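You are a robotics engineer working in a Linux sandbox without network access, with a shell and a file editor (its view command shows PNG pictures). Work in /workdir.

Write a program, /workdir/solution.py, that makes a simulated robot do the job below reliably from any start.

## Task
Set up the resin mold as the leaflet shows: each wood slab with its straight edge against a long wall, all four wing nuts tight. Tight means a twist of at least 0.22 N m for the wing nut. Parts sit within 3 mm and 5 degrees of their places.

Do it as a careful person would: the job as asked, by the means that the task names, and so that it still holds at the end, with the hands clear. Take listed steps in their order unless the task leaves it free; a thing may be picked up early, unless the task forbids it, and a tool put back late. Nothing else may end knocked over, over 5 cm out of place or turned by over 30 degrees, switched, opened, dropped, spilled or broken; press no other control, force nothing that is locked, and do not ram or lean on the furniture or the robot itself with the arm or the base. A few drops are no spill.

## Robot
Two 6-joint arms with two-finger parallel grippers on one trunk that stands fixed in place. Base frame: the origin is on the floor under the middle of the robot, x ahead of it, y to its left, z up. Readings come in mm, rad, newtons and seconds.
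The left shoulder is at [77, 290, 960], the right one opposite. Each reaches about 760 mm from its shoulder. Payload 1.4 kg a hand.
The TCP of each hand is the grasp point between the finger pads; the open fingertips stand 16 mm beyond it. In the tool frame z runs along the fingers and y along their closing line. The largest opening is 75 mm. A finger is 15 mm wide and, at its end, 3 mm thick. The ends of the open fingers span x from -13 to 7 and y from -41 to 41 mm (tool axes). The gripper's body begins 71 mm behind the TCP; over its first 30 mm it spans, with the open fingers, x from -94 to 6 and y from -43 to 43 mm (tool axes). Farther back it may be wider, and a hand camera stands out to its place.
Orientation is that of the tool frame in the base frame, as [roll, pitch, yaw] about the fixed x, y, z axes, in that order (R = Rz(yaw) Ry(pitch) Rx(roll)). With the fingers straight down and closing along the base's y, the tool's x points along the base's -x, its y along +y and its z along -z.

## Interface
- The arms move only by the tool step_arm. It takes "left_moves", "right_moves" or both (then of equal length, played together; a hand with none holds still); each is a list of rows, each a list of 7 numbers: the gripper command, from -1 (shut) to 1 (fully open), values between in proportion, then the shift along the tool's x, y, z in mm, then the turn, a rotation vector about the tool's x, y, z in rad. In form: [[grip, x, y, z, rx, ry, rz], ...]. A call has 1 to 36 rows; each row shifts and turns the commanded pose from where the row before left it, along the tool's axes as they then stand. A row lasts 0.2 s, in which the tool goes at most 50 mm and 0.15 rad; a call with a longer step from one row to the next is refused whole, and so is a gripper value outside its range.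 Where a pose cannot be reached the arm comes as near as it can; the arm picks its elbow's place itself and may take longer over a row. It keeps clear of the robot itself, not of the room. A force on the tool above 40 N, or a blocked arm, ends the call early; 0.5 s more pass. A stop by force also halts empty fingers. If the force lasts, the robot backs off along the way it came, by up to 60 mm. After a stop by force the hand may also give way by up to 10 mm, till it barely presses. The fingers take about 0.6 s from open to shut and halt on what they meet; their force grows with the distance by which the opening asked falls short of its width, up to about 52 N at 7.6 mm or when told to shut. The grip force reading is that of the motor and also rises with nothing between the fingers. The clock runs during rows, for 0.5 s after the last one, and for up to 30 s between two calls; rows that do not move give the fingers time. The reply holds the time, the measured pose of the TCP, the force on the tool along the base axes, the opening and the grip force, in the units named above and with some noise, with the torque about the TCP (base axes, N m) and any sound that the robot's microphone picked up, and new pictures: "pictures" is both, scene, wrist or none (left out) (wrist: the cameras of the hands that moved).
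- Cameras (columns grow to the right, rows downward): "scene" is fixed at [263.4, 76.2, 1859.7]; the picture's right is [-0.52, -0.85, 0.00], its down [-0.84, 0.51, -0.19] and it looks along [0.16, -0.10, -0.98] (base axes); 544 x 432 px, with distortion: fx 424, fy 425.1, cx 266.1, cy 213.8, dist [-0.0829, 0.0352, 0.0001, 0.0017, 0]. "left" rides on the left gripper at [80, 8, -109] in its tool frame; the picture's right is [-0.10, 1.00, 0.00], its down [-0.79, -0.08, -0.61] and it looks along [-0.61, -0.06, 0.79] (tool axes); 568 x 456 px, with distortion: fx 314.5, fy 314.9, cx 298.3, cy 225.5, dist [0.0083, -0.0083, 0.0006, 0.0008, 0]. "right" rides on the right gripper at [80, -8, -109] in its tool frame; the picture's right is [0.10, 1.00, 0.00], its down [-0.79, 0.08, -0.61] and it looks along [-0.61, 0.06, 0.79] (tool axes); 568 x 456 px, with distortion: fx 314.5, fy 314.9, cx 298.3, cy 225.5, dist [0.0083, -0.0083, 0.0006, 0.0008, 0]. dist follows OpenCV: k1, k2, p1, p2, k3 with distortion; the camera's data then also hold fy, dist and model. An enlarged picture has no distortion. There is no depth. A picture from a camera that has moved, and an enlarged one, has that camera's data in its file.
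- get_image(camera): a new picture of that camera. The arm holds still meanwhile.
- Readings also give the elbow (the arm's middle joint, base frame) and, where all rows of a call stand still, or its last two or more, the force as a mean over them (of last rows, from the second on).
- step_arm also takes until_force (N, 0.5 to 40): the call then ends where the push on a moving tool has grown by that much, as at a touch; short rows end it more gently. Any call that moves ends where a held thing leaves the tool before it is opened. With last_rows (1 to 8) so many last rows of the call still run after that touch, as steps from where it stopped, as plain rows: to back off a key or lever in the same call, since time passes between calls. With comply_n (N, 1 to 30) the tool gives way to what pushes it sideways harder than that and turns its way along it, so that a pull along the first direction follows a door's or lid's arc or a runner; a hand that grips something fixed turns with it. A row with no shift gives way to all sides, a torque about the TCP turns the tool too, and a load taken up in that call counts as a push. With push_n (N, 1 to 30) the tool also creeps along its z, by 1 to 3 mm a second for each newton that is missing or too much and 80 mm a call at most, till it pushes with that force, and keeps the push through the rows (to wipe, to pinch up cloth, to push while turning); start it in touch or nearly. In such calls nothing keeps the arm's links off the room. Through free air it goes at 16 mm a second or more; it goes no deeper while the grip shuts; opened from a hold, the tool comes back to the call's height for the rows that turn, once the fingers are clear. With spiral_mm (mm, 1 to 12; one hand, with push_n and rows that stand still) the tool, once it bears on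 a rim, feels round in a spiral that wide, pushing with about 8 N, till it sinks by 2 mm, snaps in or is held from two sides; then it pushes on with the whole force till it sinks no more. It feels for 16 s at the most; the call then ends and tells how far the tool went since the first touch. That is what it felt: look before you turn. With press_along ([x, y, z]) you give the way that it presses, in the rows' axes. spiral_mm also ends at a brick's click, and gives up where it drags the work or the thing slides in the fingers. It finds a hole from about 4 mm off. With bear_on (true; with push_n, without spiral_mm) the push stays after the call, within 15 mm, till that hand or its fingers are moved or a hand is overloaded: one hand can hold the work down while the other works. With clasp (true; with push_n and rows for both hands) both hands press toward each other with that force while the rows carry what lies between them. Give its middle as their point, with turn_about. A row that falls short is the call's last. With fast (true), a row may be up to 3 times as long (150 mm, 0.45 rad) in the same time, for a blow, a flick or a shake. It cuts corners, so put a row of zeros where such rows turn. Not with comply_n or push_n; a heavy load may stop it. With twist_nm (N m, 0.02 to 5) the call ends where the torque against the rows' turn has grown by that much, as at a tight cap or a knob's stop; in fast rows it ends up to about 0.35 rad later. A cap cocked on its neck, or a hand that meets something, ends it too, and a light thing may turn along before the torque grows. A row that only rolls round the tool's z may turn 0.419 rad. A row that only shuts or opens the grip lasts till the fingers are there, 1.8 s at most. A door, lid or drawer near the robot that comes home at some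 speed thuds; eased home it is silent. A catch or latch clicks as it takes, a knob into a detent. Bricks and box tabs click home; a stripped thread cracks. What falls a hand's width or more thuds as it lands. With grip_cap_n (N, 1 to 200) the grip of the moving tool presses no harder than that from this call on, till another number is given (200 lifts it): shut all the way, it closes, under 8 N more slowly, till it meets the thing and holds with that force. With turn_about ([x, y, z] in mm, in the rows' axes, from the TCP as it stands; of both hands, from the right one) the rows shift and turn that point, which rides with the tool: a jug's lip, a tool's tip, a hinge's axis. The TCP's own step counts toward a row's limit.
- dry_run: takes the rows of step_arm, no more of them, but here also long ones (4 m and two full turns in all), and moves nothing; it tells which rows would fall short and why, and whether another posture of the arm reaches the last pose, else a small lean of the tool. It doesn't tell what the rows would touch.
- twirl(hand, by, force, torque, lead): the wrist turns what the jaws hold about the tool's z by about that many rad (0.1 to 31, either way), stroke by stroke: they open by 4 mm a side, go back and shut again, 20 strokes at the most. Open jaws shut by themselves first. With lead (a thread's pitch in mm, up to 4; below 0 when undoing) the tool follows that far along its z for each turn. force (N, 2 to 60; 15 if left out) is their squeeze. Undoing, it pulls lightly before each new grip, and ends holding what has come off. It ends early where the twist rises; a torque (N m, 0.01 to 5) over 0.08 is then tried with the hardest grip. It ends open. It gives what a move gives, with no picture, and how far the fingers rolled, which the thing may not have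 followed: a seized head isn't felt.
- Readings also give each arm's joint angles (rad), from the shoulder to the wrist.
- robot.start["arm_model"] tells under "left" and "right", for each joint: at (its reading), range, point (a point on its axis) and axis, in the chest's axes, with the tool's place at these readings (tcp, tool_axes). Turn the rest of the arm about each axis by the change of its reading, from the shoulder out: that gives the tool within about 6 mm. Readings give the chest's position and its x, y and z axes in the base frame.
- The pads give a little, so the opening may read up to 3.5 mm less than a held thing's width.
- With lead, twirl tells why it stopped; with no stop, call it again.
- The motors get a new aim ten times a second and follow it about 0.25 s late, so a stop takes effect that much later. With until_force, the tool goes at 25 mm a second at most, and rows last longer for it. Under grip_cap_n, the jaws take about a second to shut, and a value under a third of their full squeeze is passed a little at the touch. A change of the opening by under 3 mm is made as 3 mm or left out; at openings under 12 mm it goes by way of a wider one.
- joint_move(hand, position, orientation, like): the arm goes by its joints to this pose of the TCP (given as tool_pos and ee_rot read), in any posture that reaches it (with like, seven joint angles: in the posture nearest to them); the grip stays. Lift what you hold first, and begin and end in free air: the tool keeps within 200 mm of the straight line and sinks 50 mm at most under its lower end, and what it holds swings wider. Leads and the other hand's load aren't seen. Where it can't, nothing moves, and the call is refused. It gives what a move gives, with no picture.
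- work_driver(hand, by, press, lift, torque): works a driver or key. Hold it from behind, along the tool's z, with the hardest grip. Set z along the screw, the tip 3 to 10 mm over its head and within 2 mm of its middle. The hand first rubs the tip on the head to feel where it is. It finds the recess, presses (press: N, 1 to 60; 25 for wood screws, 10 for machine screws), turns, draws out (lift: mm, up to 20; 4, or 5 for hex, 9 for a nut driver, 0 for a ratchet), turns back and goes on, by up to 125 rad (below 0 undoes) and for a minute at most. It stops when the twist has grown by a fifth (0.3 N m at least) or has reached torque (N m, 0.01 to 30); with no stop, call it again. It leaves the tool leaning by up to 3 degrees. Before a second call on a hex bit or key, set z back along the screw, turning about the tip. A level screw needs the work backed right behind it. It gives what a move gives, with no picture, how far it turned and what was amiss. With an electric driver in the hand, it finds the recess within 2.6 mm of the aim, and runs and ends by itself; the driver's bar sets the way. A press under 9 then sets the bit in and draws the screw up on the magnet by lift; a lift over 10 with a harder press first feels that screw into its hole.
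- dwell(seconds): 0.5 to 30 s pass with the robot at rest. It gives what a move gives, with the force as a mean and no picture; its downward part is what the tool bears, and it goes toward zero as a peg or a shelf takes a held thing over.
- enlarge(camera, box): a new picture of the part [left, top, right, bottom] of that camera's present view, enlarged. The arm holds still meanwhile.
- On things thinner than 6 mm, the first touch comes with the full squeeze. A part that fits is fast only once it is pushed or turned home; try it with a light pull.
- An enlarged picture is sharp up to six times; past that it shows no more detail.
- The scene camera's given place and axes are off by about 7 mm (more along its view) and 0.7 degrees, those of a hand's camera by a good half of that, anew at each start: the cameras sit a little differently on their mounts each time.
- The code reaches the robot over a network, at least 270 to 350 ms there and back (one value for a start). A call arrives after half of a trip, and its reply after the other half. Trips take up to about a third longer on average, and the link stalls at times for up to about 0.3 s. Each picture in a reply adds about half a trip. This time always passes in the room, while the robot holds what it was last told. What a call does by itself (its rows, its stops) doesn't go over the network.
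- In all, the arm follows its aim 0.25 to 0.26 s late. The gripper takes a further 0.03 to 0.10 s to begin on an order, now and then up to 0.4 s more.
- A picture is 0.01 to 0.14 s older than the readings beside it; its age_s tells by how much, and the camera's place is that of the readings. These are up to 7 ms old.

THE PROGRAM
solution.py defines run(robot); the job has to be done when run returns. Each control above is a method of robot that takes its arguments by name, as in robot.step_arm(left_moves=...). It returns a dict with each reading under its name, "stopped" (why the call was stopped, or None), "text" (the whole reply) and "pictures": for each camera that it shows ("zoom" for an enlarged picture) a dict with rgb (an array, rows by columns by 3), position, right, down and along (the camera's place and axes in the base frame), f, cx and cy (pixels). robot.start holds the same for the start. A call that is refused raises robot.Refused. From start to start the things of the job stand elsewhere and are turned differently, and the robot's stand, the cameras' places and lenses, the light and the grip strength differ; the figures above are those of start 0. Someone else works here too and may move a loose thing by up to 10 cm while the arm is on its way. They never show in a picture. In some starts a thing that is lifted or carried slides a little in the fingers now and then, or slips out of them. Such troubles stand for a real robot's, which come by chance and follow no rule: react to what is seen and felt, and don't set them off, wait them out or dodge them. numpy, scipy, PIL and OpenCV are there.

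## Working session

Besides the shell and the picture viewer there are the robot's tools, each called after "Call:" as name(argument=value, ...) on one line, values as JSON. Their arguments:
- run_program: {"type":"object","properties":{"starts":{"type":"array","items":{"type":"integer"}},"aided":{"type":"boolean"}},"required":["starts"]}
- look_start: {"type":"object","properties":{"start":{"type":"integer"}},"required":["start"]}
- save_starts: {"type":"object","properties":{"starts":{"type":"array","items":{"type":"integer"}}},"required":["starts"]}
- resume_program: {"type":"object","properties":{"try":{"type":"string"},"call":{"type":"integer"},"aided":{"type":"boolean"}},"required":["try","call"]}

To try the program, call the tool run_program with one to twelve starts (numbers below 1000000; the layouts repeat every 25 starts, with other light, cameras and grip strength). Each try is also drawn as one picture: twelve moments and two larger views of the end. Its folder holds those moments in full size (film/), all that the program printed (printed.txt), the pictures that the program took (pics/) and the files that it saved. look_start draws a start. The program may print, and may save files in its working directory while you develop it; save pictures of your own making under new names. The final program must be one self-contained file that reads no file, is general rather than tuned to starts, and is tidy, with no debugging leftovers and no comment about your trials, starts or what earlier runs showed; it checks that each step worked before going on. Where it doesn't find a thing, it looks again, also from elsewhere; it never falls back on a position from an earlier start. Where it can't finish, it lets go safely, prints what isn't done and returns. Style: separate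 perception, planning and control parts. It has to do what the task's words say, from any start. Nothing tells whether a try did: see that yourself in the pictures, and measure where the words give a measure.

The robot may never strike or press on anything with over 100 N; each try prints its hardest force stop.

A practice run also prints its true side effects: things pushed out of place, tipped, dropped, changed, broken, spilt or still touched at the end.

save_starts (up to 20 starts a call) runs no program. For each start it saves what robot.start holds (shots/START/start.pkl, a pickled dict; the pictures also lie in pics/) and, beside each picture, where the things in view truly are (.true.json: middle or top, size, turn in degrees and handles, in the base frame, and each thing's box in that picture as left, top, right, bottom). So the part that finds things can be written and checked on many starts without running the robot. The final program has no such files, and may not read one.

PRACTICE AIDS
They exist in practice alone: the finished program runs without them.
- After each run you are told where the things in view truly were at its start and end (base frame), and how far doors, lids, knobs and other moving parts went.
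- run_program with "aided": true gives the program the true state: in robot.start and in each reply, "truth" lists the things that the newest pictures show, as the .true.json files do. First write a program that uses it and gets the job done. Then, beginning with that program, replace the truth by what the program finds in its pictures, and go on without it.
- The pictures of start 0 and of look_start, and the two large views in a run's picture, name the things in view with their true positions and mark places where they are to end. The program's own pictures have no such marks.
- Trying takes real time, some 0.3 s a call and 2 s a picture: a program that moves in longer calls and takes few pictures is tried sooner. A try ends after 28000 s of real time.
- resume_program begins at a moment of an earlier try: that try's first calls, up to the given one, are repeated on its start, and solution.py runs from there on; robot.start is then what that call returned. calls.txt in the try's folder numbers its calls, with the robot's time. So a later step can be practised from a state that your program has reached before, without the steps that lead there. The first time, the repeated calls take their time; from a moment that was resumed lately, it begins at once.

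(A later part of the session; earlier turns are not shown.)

```bash
cd /workdir; cat src/h_handling.py
```

```text
# ======================================================================================
# Control: looking, taking, carrying and fitting
# ======================================================================================
IN_HAND = spread([1.5, 0.5, 1.5], [0.7, 2.0, 0.7])
CREEP = spread([0.8, 0.1, 0.8], [0.15, 1.0, 0.15])
SLIP = spread([10, 0.5, 6], [1, 8, 1])
PUSHED = on_plane(30, 8)
QUICK = dict(pace=46, turn_pace=0.143)
ROLLING = dict(fast=True, pace=15, turn_pace=0.3)
GENTLE, UNCAPPED = 6, 200  # N; a hard grip would shoot a lying nut away
THREAD_PITCH = 1.25
TIGHT = 0.6  # N m as read: well over the twist that is asked for, with the wrist's friction on top
ROUND_WINGS = 54.0  # the opening at which the fingers pass the wings


class Handler:
    """The skills that the job is made of."""

    def __init__(self, robot):
        self.world = World()
        self.rig = Rig(robot, self.world)
        self.arms, self.base = self.rig.arms, self.world.base

    # ---- looking ----
    def look(self, arm, doubts=None, wide=False, close_up=None):
        """Updates the map from the hand's camera; looks once more if little agrees, as the arm may have swung."""
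        world, doubts = self.world, dict(doubts or {})
        if arm.load is not None:
            world.belief.loosen(arm.load, CREEP)
            doubts[arm.load] = SLIP
        before = world.belief.save()
        for again in (False, True):
            if again:
                world.belief.restore(before)
                self.rig.call("dwell", seconds=0.5)
            sight = self.rig.hand_sight(arm, close_up)
            if not arm.fingers_seen and arm.load is None and arm.opening > 40:
                arm.calibrate_camera(sight)
                before = world.belief.save()
            world.update(sight, doubts, wide)
            log_look(self, arm, sight)
            seen, share = world.agreement()
            if share > 0.6 or seen < 30:
                break
        if share > 0.5 and arm.load is None:
            missing = world.drop_missing()
            if missing: log('  MISSING', [b.shape.name for b in missing])
            world.discover(sight, {body.shape for body in missing})
        return sight

    def survey(self):
        """Parks the arms and searches the scene camera's pictures for what is lost."""
        world, rig = self.world, self.rig
        for arm in self.arms:
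            self.park(arm)
        if world.outline is None:
            world.find_outline(rig.scene_sight())
        area = np.array([(x, y, world.level + 10) for x in range(230, 800, 20) for y in range(-560, 740, 20)])
        sight = rig.scene_sight(area[world.on_table(area) > 25])
        if world.known():
            world.update(sight, {self.base: PUSHED})
            world.drop_missing()
        world.discover(sight)
        world.refine(sight)
        log('survey', 'lost', [b.shape.name for b in world.lost()])
        return sight

    def search(self, shape):
        """Looks for a lost part: with the scene camera, then all over the table with those of the hands."""
        count = len(self.world.lost(shape))
        for body in self.world.lost(shape):
            body.fallen = True
        self.survey()
        for arm in self.arms:
            for tool in lookouts(arm.hand):
                if len(self.world.lost(shape)) < count:
                    return
                arm.order = FULL_OPENING
                self.go_over(arm, tool, 0)
                self.world.discover(self.look(arm), [shape], least=0.62)

    def calibrate(self):
        """Looks at the parts from several postures of each arm, which tells how its readings are off."""
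        centre = self.base.pose[:3, 3]
        for arm in self.arms:
            for count, (back, aside, height, lean, roll) in enumerate(
                    [(170, 40, 220, 12, 0), (170, 270, 220, 10, 0), (130, 170, 140, 5, 75), (150, 120, 140, 5, -75),
                     (120, 20, 130, 22, 20)]):
                point = centre + [-back, SIDE[arm.name] * aside, height]
                tool = drawn_in(arm.hand, hanging(arm.hand, point, rad(lean), rad(roll)))
                arm.travel([arm.hand.joints_for(tool)], look=True, **QUICK)
                sight = self.look(arm, wide=count < 2)
                if count < 2:
                    self.world.discover(sight)
            self.park(arm)

    # ---- moving ----
    def park(self, arm):
        if not arm.parked:
            tool = parking_pose(arm.hand, self.rig.scene_camera.pose[:3, 3])
            arm.travel(route(arm.hand, Relief(self.world), arm.points(), tool), **QUICK)
            arm.parked = True

    def go_over(self, arm, tool, least):
        """Brings the hand, clear of everything, to at least so many mm over a pose."""
        for other in self.arms:
            if other is not arm:
                self.park(other)
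        relief, points = Relief(self.world), arm.points()
        above = hover(arm.hand, relief, points, tool, least)
        if above is None:
            raise Mishap("there is no room over the place")
        arm.travel(route(arm.hand, relief, points, above), look=True, **({} if arm.load else QUICK))

    def rise(self, arm, least=30):
        """Lifts the hand till it is clear of everything."""
        start = arm.pose
        aboves = [hover(arm.hand, Relief(self.world), arm.points(), start, least),
                  *(drawn_in(arm.hand, raised(start, height)) for height in (90, 60, 30)), raised(start, 30)]
        above = next(above for above in aboves if above is not None)
        arm.move(raised(start, 0.6 * (above - start)[2, 3]), above, pace=20, look=True)

    def lower(self, arm, tool, height):
        """Brings the fingertips down from so high over a pose, between things."""
        over = raised(tool, height)
        arm.move(over, pace=20)
        arm.settle(over, 1.5, 3.0, 2)
        log('  over', deg6(arm.miss(over)))
        if norm(arm.miss(over)[:2]) > 7:
            raise Mishap("the fingers did not get over their place")
        arm.move(tool, pace=10, learn=0)
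        if arm.miss(tool)[2] < -2.5:
            arm.move(raised(tool, max(-4, arm.miss(tool)[2] / 2)), pace=10, learn=0)
        log('  lower', deg6(arm.miss(tool)))
        if arm.miss(tool)[2] < -5:
            raise Mishap("the fingers did not get down")

    # ---- taking and letting go ----
    def sight_part(self, arm, body, tool, opening):
        """Looks at a part from over a pose of the tool, and returns that pose as the part is then seen."""
        world, shape, expected, arm.order = self.world, body.shape, body.pose, opening
        self.go_over(arm, tool, 40)
        watched, nut = self.base if body.parent is self.base else body, shape.kind is NUT
        world.belief.loosen(watched, on_plane(2, 2))
        sight = self.look(arm, {watched: PUSHED}, close_up=body.pose[:3, 3] if nut else None)
        least = (0.75 + 0.1 * (shape.kind in SLAB_PLACES)) if body.fallen else 0.68 if nut else 0.5
        if watched is body and body.parent is not None and not world.confirms(body, least):
            world.find_again(sight, body)
        moved = difference(body.pose, expected)
        if body.parent is None or body.shape is not shape or norm(moved[:3]) > 15 or norm(moved[3:]) > 0.3:
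            raise Mishap(f"the {shape.name} is not where it was")
        tool = body.pose @ inv(expected) @ tool
        if norm((arm.hand.pose_at(arm.hand.joints_for(tool)) - tool)[:3, 3]) > 1.5:
            raise Mishap(f"the {shape.name} lies beyond the reach of this grasp")
        return tool

    def grip(self, arm, body, grasp, frame):
        """Shuts the fingers on a part that is at the frame."""
        arm.set_opening(0, grip_cap_n=GENTLE if body.shape in LYING[NUT] else UNCAPPED)
        log('  shut', arm.opening, grasp.width, deg6(difference(grasp.tool, pose(DOWN)))[3:])
        if not grasp.spans[0] < arm.opening < grasp.spans[1]:
            raise Mishap(f"the fingers did not close on the {body.shape.name}")
        local = inv(grasp.tool)
        local = nudged(local, difference(inv(arm.pose) @ frame, local) * [1, 0, 1, 0, 1, 0])
        self.world.attach(body, arm.hand, local, IN_HAND)
        arm.load, body.shape = body, grasp.shape

    def take(self, arm, body, grasp):
        tool = self.sight_part(arm, body, body.pose @ grasp.tool, grasp.opening)
        try:
            self.lower(arm, tool, body.shape.top)
            if body.shape in LYING[NUT] and grasp.exact:
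                arm.press([tool], (0, 0, -2.5), pace=4)  # one wing is so low that the fingertips must touch the table
            self.grip(arm, body, grasp, body.pose)
        except Mishap:
            self.world.lose(body, fallen=True)
            raise
        self.rise(arm)
        self.check_load(arm)
        log('  held', deg6(difference(body.state, inv(grasp.tool))))

    def check_load(self, arm, doubts=None):
        if arm.opening < 1.2:
            raise Mishap(f"the {arm.load.shape.name} slipped from the fingers")
        self.look(arm, doubts)

    def let_go(self, arm, opening):
        arm.relax()
        arm.set_opening(opening, grip_cap_n=UNCAPPED)
        arm.load = None

    def set_down(self, arm, place):
        body = arm.load
        self.go_over(arm, arm.carrying(place), 20)
        self.check_load(arm)
        arm.move(arm.carrying(raised(place, 5)), pace=15)
        for force in (2, 4):
            arm.press([arm.carrying(place)], (0, 0, -force), pace=4)
            if (body.pose - place)[2, 3] < 2.5:
                break
        log('  down', deg6(difference(body.pose, place)))
        frame, nut = body.pose, body.shape.kind is NUT
        self.let_go(arm, 52 if nut else arm.opening + 16)
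        self.world.lay(body, frame, 2, 1.5)
        self.rise(arm)
        sight = self.look(arm, {body: on_plane(6, 4)}, close_up=frame[:3, 3] if nut and body.fallen else None)
        if nut and body.parent is not None and not self.world.confirms(body, 0.75):
            self.world.find_again(sight, body)

    def tip_up(self, arm, place):
        """Lets go of a lying nut in a pose from which it comes to rest more upright."""
        nut = arm.load
        self.world.attach(nut, arm.hand, inv(arm.pose) @ nut.upright_pose, 2 * IN_HAND)
        place, nut.shape = place @ nut.shape.upright, NUT
        self.set_down(arm, place)

    def back_off(self, arm, opening):
        self.let_go(arm, opening)
        arm.move(slid(arm.pose, z=-60), pace=20)

    def hand_over(self, giver, place):
        """Passes a lying part to the other hand, which sets it on the table a quarter turn more upright."""
        body, taker = giver.load, next(arm for arm in self.arms if arm is not giver)
        self.go_over(giver, giver.carrying(place), 0)
        self.check_load(giver)
        grasp = plan_handover(giver, taker)
        if grasp is None:
            raise Mishap(f"the other hand cannot take the {body.shape.name}")
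        tool, taker.order = body.upright_pose @ grasp.tool, grasp.opening
        taker.travel(route(taker.hand, Relief(self.world), taker.points(), slid(tool, z=-70)))
        try:
            taker.move(slid(tool, z=-35), pace=20)
            taker.move(tool, pace=10, learn=0)
            log('  meet', deg6(taker.miss(tool)), grasp.tool[0, 3])
            self.grip(taker, body, grasp, body.upright_pose)
        except Mishap:
            self.back_off(taker, grasp.opening)
            self.park(taker)
            raise
        self.world.belief.loosen(body, 2 * IN_HAND)
        self.back_off(giver, giver.opening + 10)
        self.park(giver)
        self.put_away(taker)
        if body.shape.righted is None:
            self.world.lose(body)  # which way round it stands has to be seen anew

    def rake(self, body):
        """Pulls a part that is out of reach nearer."""
        plan = plan_rake(self.world, self.arms, body)
        if plan is None:
            self.world.lose(body, fallen=True)
            raise Mishap(f"the {body.shape.name} is out of reach")
        arm, start, end = plan
        way = (end - start)[:3, 3]
        start = self.sight_part(arm, body, start, 50)
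        self.lower(arm, start, body.shape.top)
        arm.press([shifted(start, way * share) for share in np.linspace(0.1, 1, 10)], way / norm(way), pace=12)
        moved = (arm.pose - start)[:3, 3] * [1, 1, 0]
        arm.move(shifted(arm.pose, -way / norm(way) * (6 + body.shape.height)), pace=15, learn=0)
        self.world.lay(body, shifted(body.pose, moved * max(0, 1 - 10 / norm(moved))), 12, 10)
        self.rise(arm, 60)
        self.look(arm, {body: PUSHED})
        log('  raked', moved, body.support)

    def put_away(self, arm):
        """Sets what the hand holds down on the nearest free piece of table."""
        relief, fingers = Relief(self.world), hand_points(round(min(FULL_OPENING, arm.opening + 16)))
        proud = np.clip(1.5 - apply(inv(arm.load.state), fingers)[:, 2].min(), 0, 8)  # the fingertips may stand out
        places = [raised(place, proud) for place in free_places(self.world, relief, arm.load.shape)]

        def cost(place):
            way = difference(place, arm.load.pose) * np.repeat([0.01, 1], 3)
            return strain(arm.hand, arm.carrying(place)) + norm(way)

        place = cheapest((cost(place), place) for place in places
                         if relief.clearance(apply(arm.carrying(place), fingers), 4) > 1)
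        if place is None:
            raise Mishap(f"there is no place to put the {arm.load.shape.name} down")
        self.set_down(arm, place)

    def shed(self, arm):
        """Lets go, just over the free table, of a part that could not be set down on its underside."""
        body, relief = arm.load, Relief(self.world)
        tools = [place @ grasps(body.shape)[0].tool for place in free_places(self.world, relief, body.shape)]
        tool = cheapest((strain(arm.hand, tool) + norm((tool - arm.pose)[:3, 3]) / 100
                         - min(self.world.on_table([tool[:3, 3]])[0], 120) / 30, tool) for tool in tools)
        tool = raised(tool, 8 - relief.clearance(apply(tool, arm.points()), 4))
        self.go_over(arm, tool, 20)
        arm.move(tool, pace=10)
        self.let_go(arm, FULL_OPENING)
        self.world.lose(body, fallen=True)
        self.rise(arm, 50)

    def free_hands(self):
        """After a mishap: puts down what is still held, and lifts the hands clear."""
        for arm in self.arms:
            if arm.load is not None:
                arm.set_opening(0)
            if arm.load is not None and arm.opening < 1.2:
                log('  ALERT dropped', arm.load.shape.name, arm.load.pose[:3, 3])
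                self.world.lose(arm.load, fallen=True)
                arm.load = None
            if arm.load is not None:
                arm.relax()
                self.rise(arm, 15)
                try:
                    self.put_away(arm)
                finally:
                    if arm.load is not None:
                        self.shed(arm)
            elif not arm.parked:
                self.let_go(arm, min(FULL_OPENING, arm.opening + 8))
                self.rise(arm, 0)

    # ---- fitting ----
    def offset(self, body, local):
        """How a part lies against a place on the base, in the place's axes."""
        return difference(inv(self.base.pose @ local) @ body.pose, np.eye(4))

    def line_up(self, arm, local, height):
        """Brings what the hand holds to just over a place on the base, by sight."""
        self.go_over(arm, arm.carrying(self.base.pose @ local), height + 12)
        self.world.belief.loosen(self.base, on_plane(1, 0.5))
        self.check_load(arm, {self.base: PUSHED})
        if not self.world.confirms(self.base, 0.5):
            raise Mishap("the base is not where it was")
        for _ in range(4):
            arm.move(arm.carrying(self.base.pose @ raised(local, height)), pace=10, learn=0.5, look=True)
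            self.check_load(arm)
            off = self.offset(arm.load, raised(local, height))
            log('  line', deg6(off))
            if norm(off[:2]) < 1.4 and abs(off[2]) < 3 and norm(off[3:]) < 0.012:
                break

    def work_in(self, arm, local, entry, force=2.5):
        """Bears lightly on the rim and circles ever wider till the part sinks in.

        The aim makes up for any drift, and leads a part that goes between others toward its end that has dipped in.
        """
        place, bias = self.base.pose @ raised(local, entry), np.zeros(6)
        angles = np.linspace(0, 4 * np.pi, 13)
        circling = np.c_[np.cos(angles), np.sin(angles), np.zeros((13, 3)), rad(0.3) * np.sin(1.5 * angles)]
        circling *= np.minimum(1, 3 * np.sin(angles / 4))[:, None]
        for radius in (1.5, 2, 2.5, 3, 3.5, 4, 5):
            twists = bias + radius * circling - [0, 0, 3, 0, 0, 0]
            arm.press([arm.carrying(nudged(place, twist)) for twist in twists], (0, 0, -force))
            off = difference(arm.load.pose, place)
            log('  work', deg6(self.offset(arm.load, raised(local, entry))))
            if off[2] < (-3.5 if arm.load.shape is NUT else -5):
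                return True
            bias -= off * [1, 1, 0, 0, 0, 0.5]
            if not arm.load.shape.holes:
                bias[:2] -= np.clip(200 * arm.load.pose[2, 0], -2.5, 2.5) * arm.load.pose[:2, 0]
        return False

    def push_home(self, arm, local):
        body, place = arm.load, self.base.pose @ local
        for force in (2, 5, 8):
            heights = [*np.arange(self.offset(body, local)[2] - 3, 0, -4), 0, 0, 0]
            wiggling = [place @ flat(0, 0, z, 0.006 * (-1) ** i) for i, z in enumerate(heights)]
            arm.press([arm.carrying(frame) for frame in wiggling], (0, 0, -force))
            log('  home', deg6(self.offset(body, local)))
            if self.offset(body, local)[2] < 2.5:
                return True
        return False

    def insert(self, arm, local, entry):
        """Brings what the hand holds into its place, which it enters from so many mm above."""
        for _ in range(2):
            self.line_up(arm, local, entry + 4)
            if self.work_in(arm, local, entry) and (arm.load.shape is NUT or self.push_home(arm, local)):
                return
            arm.relax()
            self.rise(arm, 10)
        raise Mishap(f"the {arm.load.shape.name} did not go in")

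    def leave_mounted(self, arm, local, opening):
        body = arm.load
        self.let_go(arm, opening)
        play = on_plane(2, 1) if body.shape in SLAB_PLACES else on_plane(0.5, 0.3)
        for other in self.world.mounted():
            self.world.belief.loosen(other, on_plane(0.25, 0.1))
        self.world.attach(body, self.base, local, play)
        self.world.belief.loosen(self.base, on_plane(1.5, 0.5))
        self.rise(arm)
        self.look(arm, {self.base: on_plane(6, 3)} | ({body: 3 * play} if body.shape in SLAB_PLACES else {}))
        log('  mounted', body.shape.name, deg6(self.offset(body, local)), body.seen, body.support)
        if body.seen > 40 and body.support < 0.35:
            self.world.lose(body, fallen=True)
            raise Mishap(f"the {body.shape.name} is not in its place")

    def nudge(self, slab, x):
        """Pushes a slab against its wall with the shut fingers."""
        plan = plan_nudge(self.world, self.arms, slab, x)
        if plan is None:
            raise Mishap(f"there is no room beside the {slab.shape.name}")
        arm, start, end = plan
        way = (end - start)[:3, 3]
        start = self.sight_part(arm, slab, start, 0)
        self.lower(arm, start, WALL_HEIGHT)
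        arm.press([shifted(start, way * share) for share in (0.2, 0.4, 0.6, 0.8, 0.9, 1, 1)], 2.5 * way / norm(way))
        log('  nudge', deg6(arm.miss(shifted(start, way))))
        arm.press([shifted(start, way - 9 * way / norm(way))], pace=8)
        self.world.attach(slab, self.base, slid(SLAB_PLACES[slab.shape], 0, 1, 0), on_plane(2.5, 1.2))
        self.world.belief.loosen(self.base, on_plane(1.5, 0.5))
        self.rise(arm, 50)
        self.look(arm, {slab: on_plane(6, 2)})
        log('  nudged', deg6(self.offset(slab, SLAB_PLACES[slab.shape])), slab.seen, slab.support)

    def tow(self, goal, slack=6.0):
        """Slides the base over the table to within slack mm of the goal, holding a part that is mounted on it."""
        world, base = self.world, self.base
        plan = plan_tow(world, self.arms, goal)
        if plan is None:
            raise Mishap("the base is out of reach")
        arm, handle, grasp = plan
        self.lower(arm, self.sight_part(arm, handle, handle.pose @ grasp.tool, grasp.opening), handle.shape.top)
        arm.set_opening(0)
        grip, effort = inv(base.pose) @ arm.pose, 3.0 + len(world.mounted()) / 2
        try:
            for _ in range(14):
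                start, end = arm.pose, goal @ grip
                way = (end - start)[:3, 3] * [1, 1, 0]
                log('  tow', way[:2], effort, deg6(arm.miss(end))[2:])
                if norm(way) < slack:
                    break
                start, share = raised(start, (end - start)[2, 3]), min(1, 60 / norm(way))
                arm.press([blend(start, end, share * i / 8) for i in range(1, 9)], effort * way / norm(way), pace=15)
                lag = (blend(start, end, share) - arm.pose)[:3, 3] @ way / norm(way)
                effort = np.clip(effort + 0.12 * lag, 2, 25)
        finally:
            world.lay(base, arm.pose @ inv(grip), 5, 2)
        self.let_go(arm, grasp.width + 10)
        self.rise(arm)
        self.look(arm, {base: PUSHED}, wide=True)
        log('  towed', deg6(difference(base.pose, goal)))

    # ---- screwing ----
    def round_hub(self, nut, yaw):
        """The tool's pose round the hub of a nut that is on its stud, at a yaw in the base's axes."""
        x, y, z = nut.state[:3, 3]
        return self.base.pose @ flat(x, y, max(z, BAR_TOP) + NUT.tip_height + FINGERTIP, yaw) @ pose(DOWN)

    def tool_yaw(self, arm, middle):
        return middle + wrap(yaw_of(inv(self.base.pose) @ arm.pose @ pose(DOWN)) - middle)

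    def along_wings(self, nut, middle):
        """The yaw at which a stroke round the middle one starts, with the fingers along the wings."""
        return middle + 0.3 + wrap(yaw_of(nut.state) - middle - 0.3, np.pi)

    def stroke(self, arm, nut, middle):
        """Grips the hub and turns it to a quarter turn past the middle yaw; tells whether the nut came tight."""
        first, last, bearing = self.tool_yaw(arm, middle), middle - np.pi / 2, (0, 0, -1.5)
        speed = ROLLING if nut.state[2, 3] > BAR_TOP + 1.2 else dict(pace=15, turn_pace=0.14)
        yaws = np.linspace(first, last, 2 + int(abs(first - last) / 0.27))
        arm.press([self.round_hub(nut, yaw) for yaw in yaws[1:]], bearing, opening=0, twist_nm=0.3, **speed)
        if not 10 < arm.opening < 24:
            raise Mishap("the fingers are not on the nut's hub")
        yaw = self.tool_yaw(arm, middle)
        while yaw > last + 0.1 and arm.twist < TIGHT:
            yaw = max(last, yaw - 0.18)
            arm.press([self.round_hub(nut, yaw)], bearing, turn_pace=0.1)
            log('    twist', np.degrees(yaw - self.tool_yaw(arm, middle)), arm.twist * 100)
        turn = self.tool_yaw(arm, middle) - first
        nut.state = nut.state @ flat(0, 0, THREAD_PITCH * turn / (2 * np.pi), turn)
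        log('  stroke', nut.state[2, 3] - BAR_TOP, np.degrees(turn), arm.opening, deg6(arm.miss(self.round_hub(nut, yaw)))[:3], arm.twist * 100)
        return arm.twist >= TIGHT

    def screw(self, arm, nut, middle):
        """Runs the nut between the fingers down its stud in half turns, till it is tight."""
        for count in range(30):
            if self.stroke(arm, nut, middle):
                return
            look, yaws = count % 4 == 0, np.linspace(self.tool_yaw(arm, middle), self.along_wings(nut, middle), 10)
            arm.travel([arm.hand.joints_for(self.round_hub(nut, yaw)) for yaw in yaws[1:]], opening=ROUND_WINGS,
                       look=look, fast=True, pace=20, turn_pace=0.41)
            if look:
                self.watch_nut(arm, nut)
            start = self.round_hub(nut, self.along_wings(nut, middle))
            arm.settle(start, 2.0, 1.5, 2, turn=0.1)
            if norm(arm.miss(start)[:3]) > 6:
                raise Mishap("the fingers did not get back round the nut")
        raise Mishap("the nut does not come tight")

    def watch_nut(self, arm, nut):
        """Sees how the wings of a nut on its stud stand, and how far down it is."""
        world = self.world
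        world.belief.loosen(self.base, on_plane(0.5, 0.2))
        sight = self.look(arm, {self.base: on_plane(8, 3)}, close_up=nut.pose[:3, 3])
        world.align_wings(sight, nut)
        world.belief.loosen(nut, spread([0, 0, 0.7], [0, 0, 5]))
        world.refine(sight, (4, 2.5))
        log('  nut seen', nut.state[2, 3] - BAR_TOP, nut.seen, nut.support)
```

```bash
cd /workdir; cat src/i_job.py; sed -n 285,388p src/b_models.py
```

```text
# ======================================================================================
# The job
# ======================================================================================
SLAB_GAP = 14.0  # room for a finger between a slab and its wall
ENTRY = {LONG_WALL: STUD_TOP - PLATE_TOP, SHORT_WALL: WALL_HEIGHT, WALNUT: WALL_HEIGHT, MAPLE: WALL_HEIGHT,
         BAR: STUD_TOP - PLATE_TOP - WALL_HEIGHT, NUT: STUD_TOP - BAR_TOP}
MOST_TRIES = 12


class Job(Handler):
    """The leaflet's steps in their order."""

    def __init__(self, robot):
        super().__init__(robot)
        self.home, self.done, self.trouble = None, 0, None

    def steps(self):
        yield "finding the parts", self.explore
        yield "the near long wall", functools.partial(self.mount, LONG_WALL, NEAR_WALL)
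        yield "the far long wall", functools.partial(self.mount, LONG_WALL, FAR_WALL)
        for place in SHORT_WALL_PLACES:
            yield "a short wall", functools.partial(self.mount, SHORT_WALL, place)
        for shape, place in SLAB_PLACES.items():
            yield f"the {shape.name}", functools.partial(self.mount, shape, slid(place, 0, SLAB_GAP, 0))
            yield f"the {shape.name} against its wall", functools.partial(self.close_gap, shape)
        for place in BAR_PLACES:
            yield "a clamp bar", functools.partial(self.mount, BAR, place)
        for place in NUT_PLACES:
            yield "a wing nut", functools.partial(self.fasten, place)
        yield "putting the mold back", lambda: self.move_base(self.home, 26)

    def explore(self):
        sight = self.survey()
        if self.base.parent is None:
            self.search(BASE)
        if self.base.parent is None:
            raise Mishap("the base was not found")
        self.calibrate()
        self.world.find_outline(sight)
        self.world.find_leaflet(sight)
        self.home = self.base.pose

    # ---- making room ----
    def berth(self):
        """Where the base is to be while parts are fitted."""
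        berth = near_berth(self.world, self.base.pose[1, 3])
        return self.base.pose if berth is None else berth

    def move_base(self, goal, slack=14.0):
        """Slides the base to within slack mm of the goal, once nothing lies in its way."""
        for _ in range(8):
            if apart(goal, self.base.pose) < slack:
                return
            if self.world.lost():
                self.survey()
            zone = swept_zone(self.base.pose, goal)
            in_the_way = in_zone(self.world, zone)
            if in_the_way:
                self.carry_off(in_the_way, zone)
            else:
                self.tow(goal, 0.43 * slack)
        raise Mishap("the base did not get to its place")

    def carry_off(self, bodies, zone):
        plan = self.pick(bodies, [], [zone])
        if plan is not None:
            self.set_down(plan.arm, plan.place)

    def make_way(self, body):
        """Does something about a part that no hand can take: moves what is too near it, or pulls it nearer."""
        world, zone = self.world, surround(body.shape, body.pose, 45)
        for other in in_zone(world, zone):
            if (other is not body and holds(self.arms, Relief(world, [other]), body.pose, grasps(body.shape))
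                    and plan_transfer(world, self.arms, other, [], [zone])):
                return self.carry_off([other], zone)
        boxed_in = holds(self.arms, Relief(world, world.group(self.base)), body.pose, grasps(body.shape))
        berth = plan_retreat(world, self.arms, body) if boxed_in else None
        return self.rake(body) if berth is None else self.tow(berth)

    # ---- the steps ----
    def pick(self, bodies, goals, zones, arms=None):
        """Takes the part that is best carried toward a goal and returns the plan; else makes way and returns None."""
        plans = [plan_transfer(self.world, self.arms, body, goals, zones, arms) for body in bodies]
        plan = cheapest([(plan.cost, plan) for plan in plans if plan])
        if plan is not None:
            log('plan', plan.body.shape.name, plan.arm.name, plan.final, plan.cost, plan.body.pose[:2, 3], plan.place[:2, 3])
            plan.grasp.cost += 2  # if it fails, others come first
            self.take(plan.arm, plan.body, plan.grasp)
            plan.grasp.cost -= 2
        elif any(holds(self.arms, Relief(self.world), body.pose, grasps(body.shape)) for body in bodies):
            raise Mishap(f"there is no room to put the {bodies[0].shape.name} down")
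        else:
            self.make_way(min(bodies, key=lambda body: body.pose[0, 3]))
        return plan

    def locate(self, shape):
        """Looks for what is lost; all over for a part that fell, and for one of this shape if no other is at hand."""
        world = self.world
        if world.lost():
            self.survey()
        for kind in KIT:
            if any(body.fallen or (kind is shape and not world.loose(shape)) for body in world.lost(kind)):
                self.search(kind)
        if not world.loose(shape):
            raise Mishap(f"no loose {shape.name} was found")

    def stand_up(self, body, zone):
        """Does the next thing that gets a lying part back on its underside."""
        nut, giver = body.shape.kind is NUT, self.arms[int(body.pose[1, 3] < 0)]
        goals = tipped_up(self.world, body, [zone]) if nut else meeting_poses(self.world, giver, body.shape)
        plan = self.pick([body], goals, [zone], None if nut else [giver])
        if plan is not None:
            finish = self.set_down if not plan.final else self.tip_up if nut else self.hand_over
            finish(plan.arm, plan.place)

    def fetch(self, shape, places, arms=None):
        """Gets a part into a hand that can bring it to one of the places on the base; returns the plan and which."""
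        for _ in range(8):
            self.locate(shape)
            zone, goals = swept_zone(self.base.pose, self.berth()), [self.base.pose @ place for place in places]
            on_the_mold = in_zone(self.world, surround(BASE, self.base.pose, -4))
            upright = [body for body in self.world.loose(shape) if body.shape is shape]
            if on_the_mold:
                self.carry_off(on_the_mold, zone)
            elif not upright:
                self.stand_up(self.world.loose(shape)[0], zone)
            elif (plan := self.pick(upright, goals, [zone], arms)) is not None:
                if plan.final:
                    return plan, next(place for place, goal in zip(places, goals) if goal is plan.place)
                self.set_down(plan.arm, plan.place)
        raise Mishap(f"no way was found to bring a {shape.name}")

    def mount(self, shape, place):
        if self.world.mounted(LONG_WALL) and norm(difference(self.berth(), self.base.pose) * [1, 0, 0, 0, 0, 100]) > 40:
            self.move_base(self.berth())
        plan, local = self.fetch(shape, [place @ flat(0, 0, 0, turn) for turn in np.arange(0, 6, shape.period)])
        self.insert(plan.arm, local, ENTRY[shape])
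        self.leave_mounted(plan.arm, local, release_opening(plan.grasp))

    def close_gap(self, shape):
        slab, x = self.world.mounted(shape)[0], 0.0
        for _ in range(4):
            self.nudge(slab, x)
            off = self.offset(slab, SLAB_PLACES[shape])
            if off[1] + abs(off[5]) * shape.length / 2 < 1.6:
                return
            x = 40 * np.sign(off[5]) * (abs(off[5]) > 0.004)
        raise Mishap(f"the {shape.name} does not lie against its wall")

    def fasten(self, place):
        """Puts a nut on the stud unless one is there, and turns it till it is tight."""
        if screwing_strain(self.arms, self.base.pose) > 1.3:
            self.move_base(screwing_berth(self.world, self.arms))
        stud = self.base.pose @ place
        arm = min(self.arms, key=lambda arm: plan_strokes(arm.hand, stud)[0])
        middle = plan_strokes(arm.hand, stud)[1]
        nut = next((nut for nut in self.world.mounted(NUT) if norm(self.offset(nut, place)[:2]) < 20), None)
        if nut is None:
            nut = self.start_nut(arm, place, middle + np.pi / 2)
        else:
            arm.order = ROUND_WINGS
            self.go_over(arm, self.round_hub(nut, middle), 30)
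            self.watch_nut(arm, nut)
            if nut.support < 0.5:
                self.world.lose(nut)
                raise Mishap("the nut is no longer on its stud")
            self.lower(arm, self.round_hub(nut, self.along_wings(nut, middle)), NUT.top + 5)
        self.screw(arm, nut, middle)
        self.let_go(arm, ROUND_WINGS)
        self.rise(arm)
        self.watch_nut(arm, nut)
        if self.offset(nut, place)[2] > 2.5:
            raise Mishap("the nut is not down on its bar")

    def start_nut(self, arm, place, yaw):
        """Brings a nut onto the stud's tip, with the tool at this yaw, and keeps hold of it."""
        nut = self.fetch(NUT, [place @ flat(0, 0, 0, yaw + turn) for turn in (0, np.pi)], [arm])[0].body
        local = place @ flat(0, 0, 0, yaw + yaw_of(pose(DOWN) @ nut.state))
        self.insert(arm, local, ENTRY[NUT])
        on_tip = raised(local, self.offset(nut, local)[2])
        self.world.attach(nut, self.base, on_tip, spread([0.2, 0.2, 0.7], [0.3, 0.3, 3]))
        arm.load = None
        return nut

    def persist(self, step):
        """Tries a step till it works; tells whether it did."""
        for attempt in range(MOST_TRIES):
            try:
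                if attempt:
                    self.free_hands()
                step()
                return True
            except Exception as trouble:  # whatever it was, the next try begins from free hands
                self.trouble = trouble
                log('MISHAP', trouble if isinstance(trouble, Mishap) else traceback.format_exc())
        return False

    def withdraw(self):
        self.free_hands()
        for arm in self.arms:
            self.park(arm)

    def work(self):
        steps = list(self.steps())
        while self.done < len(steps):
            checkpoint(self, '%02d' % self.done); log('STEP', self.done, steps[self.done][0])
            if not self.persist(steps[self.done][1]):
                print(f"Not done, as {self.trouble}:", ", ".join(name for name, _ in steps[self.done:]))
                break
            self.done += 1
        if not self.persist(self.withdraw):
            print(f"Not done, as {self.trouble}: drawing the hands back")


def run(robot):
    Job(robot).work()
BAR_TOP = SLAB_TOP + BAR.height
NEAR_WALL, FAR_WALL = flat(0, -STUD_Y, PLATE_TOP), flat(0, STUD_Y, PLATE_TOP, np.pi)
SHORT_WALL_PLACES = [flat(side * NOTCH_X, 0, PLATE_TOP, np.pi / 2) for side in (-1, 1)]
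SLAB_PLACES = {WALNUT: flat(0, WALNUT.width / 2 - INNER_FACE, PLATE_TOP),
               MAPLE: flat(0, INNER_FACE - MAPLE.width / 2, PLATE_TOP, np.pi)}
BAR_PLACES = [flat(side * STUD_X, 0, SLAB_TOP, np.pi / 2) for side in (-1, 1)]
NUT_PLACES = [flat(x, y, BAR_TOP) for x, y in STUDS]


# ======================================================================================
# Models of the hand and the arm
# ======================================================================================
SIDE = {"left": 1, "right": -1}
FULL_OPENING, FINGERTIP = 75.0, 16.0
DOWN = np.diag([-1.0, 1.0, -1.0])
UPPER_ARM, FOREARM, WRIST = 264.0, np.array([-60.0, 0.0, 245.0]), 74.0
TOOL = np.array([44.0, 0.0, 166.3])  # from the wrist's centre to the TCP, in the tool's axes
# The joints: azimuth, shoulder, elbow, wrist pitch, wrist tilt, roll.
JOINT_LIMITS = np.array([[-2.5, -1.5, 0.3, -1.536, -1.53, -2.06], [2.5, 2.06, 3.05, 1.536, 1.53, 2.06]])


class FingerShape:
    """The outline of a fingertip, in the tool's axes with the pad at y = 0."""
    colour = "black"
    solids, face, slack = [], None, 0.6

    def __init__(self, side):
        self.name, mirror = "finger", [1, side, 1]
        lines = [([(4, 0, 16), (-6, 0, 16), (-9.5, 0, 12)], (0, -1, 0)),
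                 ([(6, 0.7, 15.9), (6, 2.0, 15.9)], (1, 0, 1)),
                 ([(6, 2.7, 14.8), (6, 6.3, -4)], (0, 1, 0))]
        self.sets = []
        for corners, outward in lines:
            points, directions = along_line(np.array(corners) * mirror, 0.7)
            self.sets.append((points, directions, np.tile(np.array(outward) * mirror, (len(points), 1)),
                              np.full(len(points), DARK_EDGE)))

    def edges(self, _eye):
        return joined(*self.sets)


@functools.cache
def hand_solids(opening):
    """The fingers, the gripper's body and the camera, in the tool's axes."""
    sections = [box((-7, 6), (0, 3), [FINGERTIP]), box((-30, 7), (0, 8), [-9]), box((-58, 8), (0, 19), [-33]),
                box((-100, 9), (0, 28), (-46, -64))]
    solids = [Solid(np.vstack(pair) * [1, side, 1] + [0, side * opening / 2, 0])
              for side in (-1, 1) for pair in zip(sections, sections[1:])]
    return solids + [Solid(box((-94, 9), (-43, 43), (-64, -80))), Solid(box((-76, -12), (-32, 32), (-80, -200)))]


@functools.cache
def hand_points(opening):
    """Points all over the hand and its camera, in the tool's axes."""
    camera = Solid(box((-10, 10), (-30, 30), (-22, 0)) @ rot_y(-rad(37.6)).T + [80, 0, -109])
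    return np.vstack([solid.points(8.0) for solid in [*hand_solids(opening), camera]])


def arm_chain(joints):
    """A point on each joint's axis, the axes and the tool's pose, from the arm's foot."""
    azimuth, shoulder, elbow, pitch, tilt, roll = joints
    swing = rot_z(azimuth)
    upper, fore, hand = (swing @ rot_y(angle) for angle in np.cumsum([shoulder, elbow, pitch]))
    points = np.cumsum([np.zeros(3), swing[:, 0] * 20, upper[:, 2] * UPPER_ARM, fore @ FOREARM, hand[:, 2] * WRIST,
                        np.zeros(3)], axis=0)
    wrist = hand @ rot_y(-np.pi)
    rotation = wrist @ rot_x(tilt) @ rot_z(roll) @ DOWN
    axes = np.array([UP, swing[:, 1], swing[:, 1], swing[:, 1], wrist[:, 0], -rotation[:, 2]])
    return points, axes, pose(rotation, points[-1] + rotation @ TOOL)


def arm_joints(tool):
    """The joints for a pose from the arm's foot, and the distance from the shoulder to the wrist."""
    centre = tool[:3, 3] - tool[:3, :3] @ TOOL
    azimuth = np.arctan2(centre[1], centre[0])
    hand = rot_z(-azimuth) @ tool[:3, :3] @ DOWN
    pitch = np.arctan2(hand[0, 2], hand[2, 2]) + np.pi
    out, up = np.hypot(*centre[:2]) - 20 - WRIST * np.sin(pitch), centre[2] - WRIST * np.cos(pitch)
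    stretch, fore = np.hypot(out, up), norm(FOREARM)
    bend = np.arccos(np.clip((stretch ** 2 - UPPER_ARM ** 2 - fore ** 2) / (2 * UPPER_ARM * fore), -1, 1))
    shoulder = np.arctan2(out, up) - np.arctan2(fore * np.sin(bend), UPPER_ARM + fore * np.cos(bend))
    elbow = bend + np.arctan2(-FOREARM[0], FOREARM[2])
    tilt, roll = np.arcsin(np.clip(-hand[1, 2], -1, 1)), np.arctan2(hand[1, 0], hand[1, 1])
    return np.array([azimuth, shoulder, elbow, pitch - shoulder - elbow, tilt, roll]), stretch


def bent(joints, least):
    """The joints with the elbow bent by at least so much; a straight arm is not under control."""
    return joints + max(0, least - joints[2]) * np.array([0, -0.49, 1, -0.51, 0, 0])


def weight_torques(joints):
    """About what the arm's own weight puts on each joint, in N m."""
    points, axes, tool = arm_chain(joints)
    masses = [(points[1:3].mean(axis=0), 1.0, 1), (points[2:4].mean(axis=0), 0.8, 2), (points[4], 0.4, 3),
              (apply(tool, (-44, 0, -100)), 0.7, 5)]
    torques = np.zeros(6)
    for centre, kilograms, last_joint in masses:
        arms = centre - points[:last_joint + 1]
        torques[:last_joint + 1] += 9.81e-3 * kilograms * (
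            arms[:, 0] * axes[:last_joint + 1, 1] - arms[:, 1] * axes[:last_joint + 1, 0])
    return torques
```

```bash
cd /workdir; sed -n 1,140p src/d_vision.py; cat dev/cp.py; cat dev/mk.py; cat dev/final.py; ls dev; ls shots | head -80
```

```text
# ======================================================================================
# Perception: pictures, and fitting the models to their edges
# ======================================================================================
def picture_pose(picture):
    axes = np.array([picture["right"], picture["down"], picture["along"]], float).T
    return pose(Rotation.from_matrix(axes).as_matrix(), picture["position"])


class View:
    """One picture with its lens's data."""

    def __init__(self, picture):
        self.rgb = np.ascontiguousarray(picture["rgb"], np.float32)
        self.size = np.array(self.rgb.shape[1::-1])
        self.focal = np.array([picture["f"], picture.get("fy", picture["f"])], float)
        self.centre = np.array([picture["cx"], picture["cy"]], float) - 0.5
        self.dist = np.asarray(picture.get("dist", np.zeros(5)), float)

    def project(self, points):
        """Pixels of points that are given in the camera's axes."""
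        xy = np.clip(points[..., :2] / np.maximum(points[..., 2:], 1.0), -1.6, 1.6)
        x, y = xy[..., 0], xy[..., 1]
        k1, k2, p1, p2, k3 = self.dist
        r2 = x * x + y * y
        radial = 1 + r2 * (k1 + r2 * (k2 + r2 * k3))
        distorted = np.stack([x * radial + 2 * p1 * x * y + p2 * (r2 + 2 * x * x),
                              y * radial + p1 * (r2 + 2 * y * y) + 2 * p2 * x * y], axis=-1)
        return distorted * self.focal + self.centre

    def shows(self, pixels, border=3):
        return ((pixels > border) & (pixels < self.size - 1 - border)).all(axis=-1)

    def sample(self, pixels):
        grid = pixels.reshape(len(pixels), -1, 2).astype(np.float32)
        out = cv2.remap(self.rgb, grid[..., 0], grid[..., 1], cv2.INTER_CUBIC, borderMode=cv2.BORDER_REPLICATE)
        return out.reshape(pixels.shape[:-1] + (3,)).clip(0, 255)


def tint(rgb):
    """Redness, blueness and brightness on logarithmic scales."""
    red, green, blue = np.moveaxis(np.log(rgb + 12.0), -1, 0)
    return np.stack([red - green, blue - green, green], axis=-1)


def hidden(eye, points, blockers):
    """Which points lie behind one of the blockers: (pose, solids, margin)."""
    out = np.zeros(len(points), bool)
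    for frame, solids, margin in blockers:
        back = inv(frame)
        local_eye, local = apply(back, eye), apply(back, points)
        for solid in solids:
            out |= solid.hides(local_eye, local, margin)
    return out


def face_tint(view, lens, body, blockers):
    """The usual tint of what shows of a body's top face, or None."""
    frame, shape = body.pose, body.shape
    if shape.face is None:
        return np.zeros(3)
    world = apply(frame, shape.face)
    pixels = view.project(apply(inv(lens), world))
    shown = view.shows(pixels)
    shown[shown] = ~hidden(lens[:3, 3], world[shown], blockers + [(frame, shape.extras, 0.7)])
    return np.median(tint(view.sample(pixels[shown])), axis=0) if shown.sum() >= 3 else None


def find_edges(view, lens, body, blockers, reach):
    """Looks across each visible edge of a body, up to reach pixels to either side.

    Returns the edge points, their normals in the picture, for each the positions along
    the normal and the merits of the best few edges found there, and the points' weights.
    """
    frame = body.pose
    to_camera = inv(lens) @ frame
    points, tangents, normals, kinds = body.shape.edges(inv(to_camera)[:3, 3])
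    local = apply(to_camera, points)
    pixels = view.project(local)
    keep = view.shows(pixels) & (local[:, 2] > 30)
    if keep.sum() >= 6:
        keep[keep] = ~hidden(lens[:3, 3], apply(frame, points[keep]), blockers)
    face = face_tint(view, lens, body, blockers) if keep.sum() >= 6 else None
    if face is None:
        return None
    points, tangents, normals, kinds, pixels = (a[keep] for a in (points, tangents, normals, kinds, pixels))
    along = view.project(apply(to_camera, points + 0.5 * tangents)) - pixels
    outward = view.project(apply(to_camera, points + 0.5 * normals)) - pixels
    weight = np.minimum(norm(along, axis=1), 1.5)
    along /= np.maximum(norm(along, axis=1, keepdims=True), 1e-9)
    across = along[:, ::-1] * [1, -1]
    across *= np.where((across * outward).sum(axis=1) < 0, -1, 1)[:, None]

    offsets = np.arange(-reach - 4, reach + 4.1, 0.5)
    line = pixels[:, None] + offsets[:, None] * across[:, None]
    profile = sum(view.sample(line + k * along[:, None]) for k in (-1, 0, 1)) / 3
    strength = 2 * norm(ndimage.gaussian_filter1d(profile, 1.5, axis=1, order=1), axis=2)
    tints = tint(ndimage.uniform_filter1d(profile, 3, axis=1))
    inside, outside = np.roll(tints, 5, axis=1), np.roll(tints, -5, axis=1)
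    scale = np.where(kinds[:, None, None] == HUE_EDGE, [0.25, 0.25, 1.2],
                     [0.09, 0.09, 0.55 if body.shape.colour == "metal" else 0.3])
    like_inside, like_outside = (1 / (1 + (((t - face) / scale) ** 2).sum(axis=2)) for t in (inside, outside))
    darker_inside = np.clip((outside - inside)[..., 2] / 0.3, 0, 1)
    bounding = like_inside * (1.15 - like_outside)
    fitting = np.choose(kinds[:, None], [bounding, bounding, darker_inside, 0.4])
    merit = fitting * strength ** 2 / (strength ** 2 + 49)
    before, after = np.roll(strength, 1, axis=1), np.roll(strength, -1, axis=1)
    merit *= (strength > before) & (strength >= after) & (strength > 3) & (np.abs(offsets) <= reach)
    exact = offsets + 0.25 * (before - after) / np.minimum(before - 2 * strength + after, -1e-6)
    best = np.argsort(-merit, axis=1)[:, :3]
    found = np.take_along_axis(exact, best, axis=1) + (pixels * across).sum(axis=1, keepdims=True)
    return points, across, found, np.take_along_axis(merit, best, axis=1), weight


def fit(belief, views, camera, bodies, screens=list, reaches=(10, 5, 2.5), start=None):
    """Updates the belief till the bodies' edges and those in the views agree.

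    All views are from the camera as it stands. screens() lists what else hides things.
    start is a change of the belief's state to begin from.
    """
    size = len(belief.covariance)
    moved = np.zeros(size) if start is None else start.copy()
    belief.step(moved)
    coarsest = min(view.focal[0] for view in views)
    for reach in reaches:
        matches, lens = [], camera.pose
        blockers = [(body.pose, body.shape.solids, 1.0) for body in bodies]
        for (index, body), view in itertools.product(enumerate(bodies), views):
            others = [] if body.shape.face is None else screens() + blockers[:index] + blockers[index + 1:]
            zoom = view.focal[0] / coarsest
            edges = find_edges(view, lens, body, others, np.ceil(reach * zoom))
            if edges is not None:
                matches.append((body, view, zoom, edges))
        for width in np.geomspace(0.6, 0.2, 4) * reach:
            information, gradient = np.zeros((size, size)), np.zeros(size)
            tally = {body: np.zeros(2) for body in bodies}
            lens, camera_twists = camera.pose, belief.twists(camera)
            for body, view, zoom, (points, across, found, merit, weight) in matches:
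                world = apply(body.pose, points)
                local = apply(inv(lens), world)
                errors = (view.project(local) * across).sum(axis=1, keepdims=True) - found
# offline: load a checkpoint
exec(open('/workdir/dev/core.py').read())
import os;os.chdir('/tmp')
exec(open('/workdir/dev/dbg.py').read())
os.chdir('/workdir')
def load(run,cp): return Unpick(open('/workdir/runs/%s/cp_%s.pkl'%(run,cp),'rb')).load()[1]
def calls(run):
    f=open('/workdir/runs/%s/calls.pkl'%run,'rb');out=[]
    while True:
        try: out.append(pickle.load(f))
        except EOFError: return out
def decode(d): return {**d,'pictures':{c:{**p,'rgb':cv2.imdecode(p['rgb'],1)} for c,p in d.get('pictures',{}).items()}}
class Tape:
    Refused=KeyError
    def __init__(s,run,n,first=0): s.c=calls(run);s.i=n-first;s.start=decode(s.c[s.i][2])
    def __getattr__(s,name):
        def f(**k):
            s.i+=1;n,kk,d=s.c[s.i];assert n==name,(n,name);return decode(d)
        return f
def replay(run,cp,first=0):
    global LOGF
    os.chdir('/tmp');p='/workdir/runs/%s/cp_%s.pkl'%(run,cp);n=Unpick(open(p,'rb')).load()[0]
    return restore(Tape(run,n,first),p)
def marks(W,sight,v,k=4,bodies=None):
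    im=cv2.resize(v.rgb.astype(np.uint8),None,fx=k,fy=k,interpolation=cv2.INTER_CUBIC);lens=sight.camera.pose
    zoom=v.focal[0]/sight.views[0].focal[0]
    for b in bodies or W.known():
        e=find_edges(v,lens,b,W.blockers(sight,b),np.ceil(2.5*zoom))
        if e is None: continue
        P,ac,fo,me,w=e;px=v.project(apply(inv(lens)@b.pose,P));er=(px*ac).sum(1,keepdims=True)-fo
        ok=((abs(er)<.6+.5*zoom)&(me>.04)).any(1)
        for p,o in zip(px,ok): cv2.circle(im,(int(round(p[0]*k+(k-1)/2)),int(round(p[1]*k+(k-1)/2))),2,(0,255,0) if o else (255,0,0),-1)
    return im
import sys,glob
src=''.join(open(f).read() for f in sorted(glob.glob('/workdir/src/[a-z]_*.py')))
for f in sys.argv[1:]: src+='\n'+open('/workdir/dev/'+f).read()
open('/workdir/solution.py','w').write(src.rstrip()+'\n');compile(src,'s','exec')
"""Builds the final solution from src/ without the debugging statements."""
import glob, re, sys, ast, collections
parts = []
for f in sorted(glob.glob('/workdir/src/[a-z]_*.py')):
    lines = [l for l in open(f).read().split('\n')
             if not re.match(r'\s*(log\(|log_look\(|checkpoint\(|if missing: log\()', l)]
    parts.append('\n'.join(lines).strip('\n'))
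src = '\n\n\n'.join(parts) + '\n'
out = sys.argv[1] if len(sys.argv) > 1 else '/workdir/solution.py'
open(out, 'w').write(src)
tree = ast.parse(src)
for i, l in enumerate(src.split('\n'), 1):
    if len(l) > 120 or l != l.rstrip(): print('long', i, len(l), l.strip()[:60])
if '\n\n\n\n' in src: print('too many blanks')
names = collections.Counter(re.findall(r'[A-Za-z_]\w*', src))
for node in ast.walk(tree):
    if isinstance(node, (ast.FunctionDef, ast.ClassDef)) and names[node.name] < 2: print('unused', node.name)
    if isinstance(node, ast.Attribute) and isinstance(node.ctx, ast.Store):
        if not any(isinstance(n, ast.Attribute) and n.attr == node.attr and isinstance(n.ctx, ast.Load) for n in ast.walk(tree)): print('unread attr', node.attr)
    if isinstance(node, ast.FunctionDef):
        stores = {n.id for n in ast.walk(node) if isinstance(n, ast.Name) and isinstance(n.ctx, ast.Store)} | {a.arg for a in node.args.args}
        loads = {n.id for n in ast.walk(node) if isinstance(n, ast.Name) and isinstance(n.ctx, ast.Load)}
        for n in stores - loads - {'_', 'self'}: print('unused local', node.name, n)
top = {n.name for n in tree.body if isinstance(n, (ast.FunctionDef, ast.ClassDef))}
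top |= {n.id for s in tree.body if isinstance(s, ast.Assign) for t in s.targets for n in ast.walk(t) if isinstance(n, ast.Name)}
loads = {n.id for n in ast.walk(tree) if isinstance(n, ast.Name) and isinstance(n.ctx, ast.Load)}
print('unused top', top - loads - {'run'})
for node in ast.walk(tree):
    if isinstance(node, ast.FunctionDef):
        stores = {n.id for n in ast.walk(node) if isinstance(n, ast.Name) and isinstance(n.ctx, ast.Store)} | {a.arg for a in node.args.args}
        if stores & top: print('shadows', node.name, stores & top)
import builtins
allstores = {n.id for n in ast.walk(tree) if isinstance(n, ast.Name) and isinstance(n.ctx, ast.Store)} | {a.arg for n in ast.walk(tree) if isinstance(n, ast.arguments) for a in n.args + n.kwonlyargs + [x for x in (n.vararg, n.kwarg) if x]} | {n.name for n in ast.walk(tree) if isinstance(n, (ast.FunctionDef, ast.ClassDef, ast.ExceptHandler))}
print('undefined', loads - allstores - set(dir(builtins)) - {'np', 'cv2', 'functools', 'itertools', 'ndimage', 'ConvexHull', 'Rotation'})
print(len(src.split('\n')), 'lines')
_res.py
ba.py
calib.pkl
calib2.pkl
chk_map.py
core.py
cp.py
data.py
dbg.py
dist.py
draw.py
e1.py
e2.py
e3.py
e4.py
ed.py
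final.py
final_048.py
final_054.py
final_058.py
flip.py
full.py
kin0.py
lib0.py
maps.pkl
maps2.pkl
meas0.py
meas1.py
mk.py
mon.py
mont.py
nl.sh
nutbench.py
nutset.py
res.sh
sil.pkl
sim.py
sum.sh
t1.py
t10.py
t11.py
t12.py
t13.py
t14.py
t15.py
t16.py
t17.py
t18.py
t19.py
t2.py
t3.py
t4.py
t41.py
t42.py
t43.py
t44.py
t45.py
t46.py
t47.py
t48.py
t49.py
t5.py
t50.py
t51.py
t52.py
t53.py
t54.py
t6.py
t7.py
t8.py
t9.py
t9b.py
wingfit.py
works.py
works2.py
x1.py
x10.py
x11.py
x12.py
x13.py
x14.py
x15.py
x2.py
x3.py
x4.py
x5.py
x6.py
x7.py
x8.py
x9.py
0
1
10
103
11
12
13
14
15
16
17
18
19
2
20
200
201
202
203
204
205
206
207
208
209
21
210
211
212
213
214
215
216
217
218
219
22
220
221
222
223
224
225
226
227
228
229
23
230
231
232
233
234
235
236
237
238
239
24
240
241
242
243
244
245
246
247
248
249
250
251
252
253
254
255
256
257
258
3
4
```

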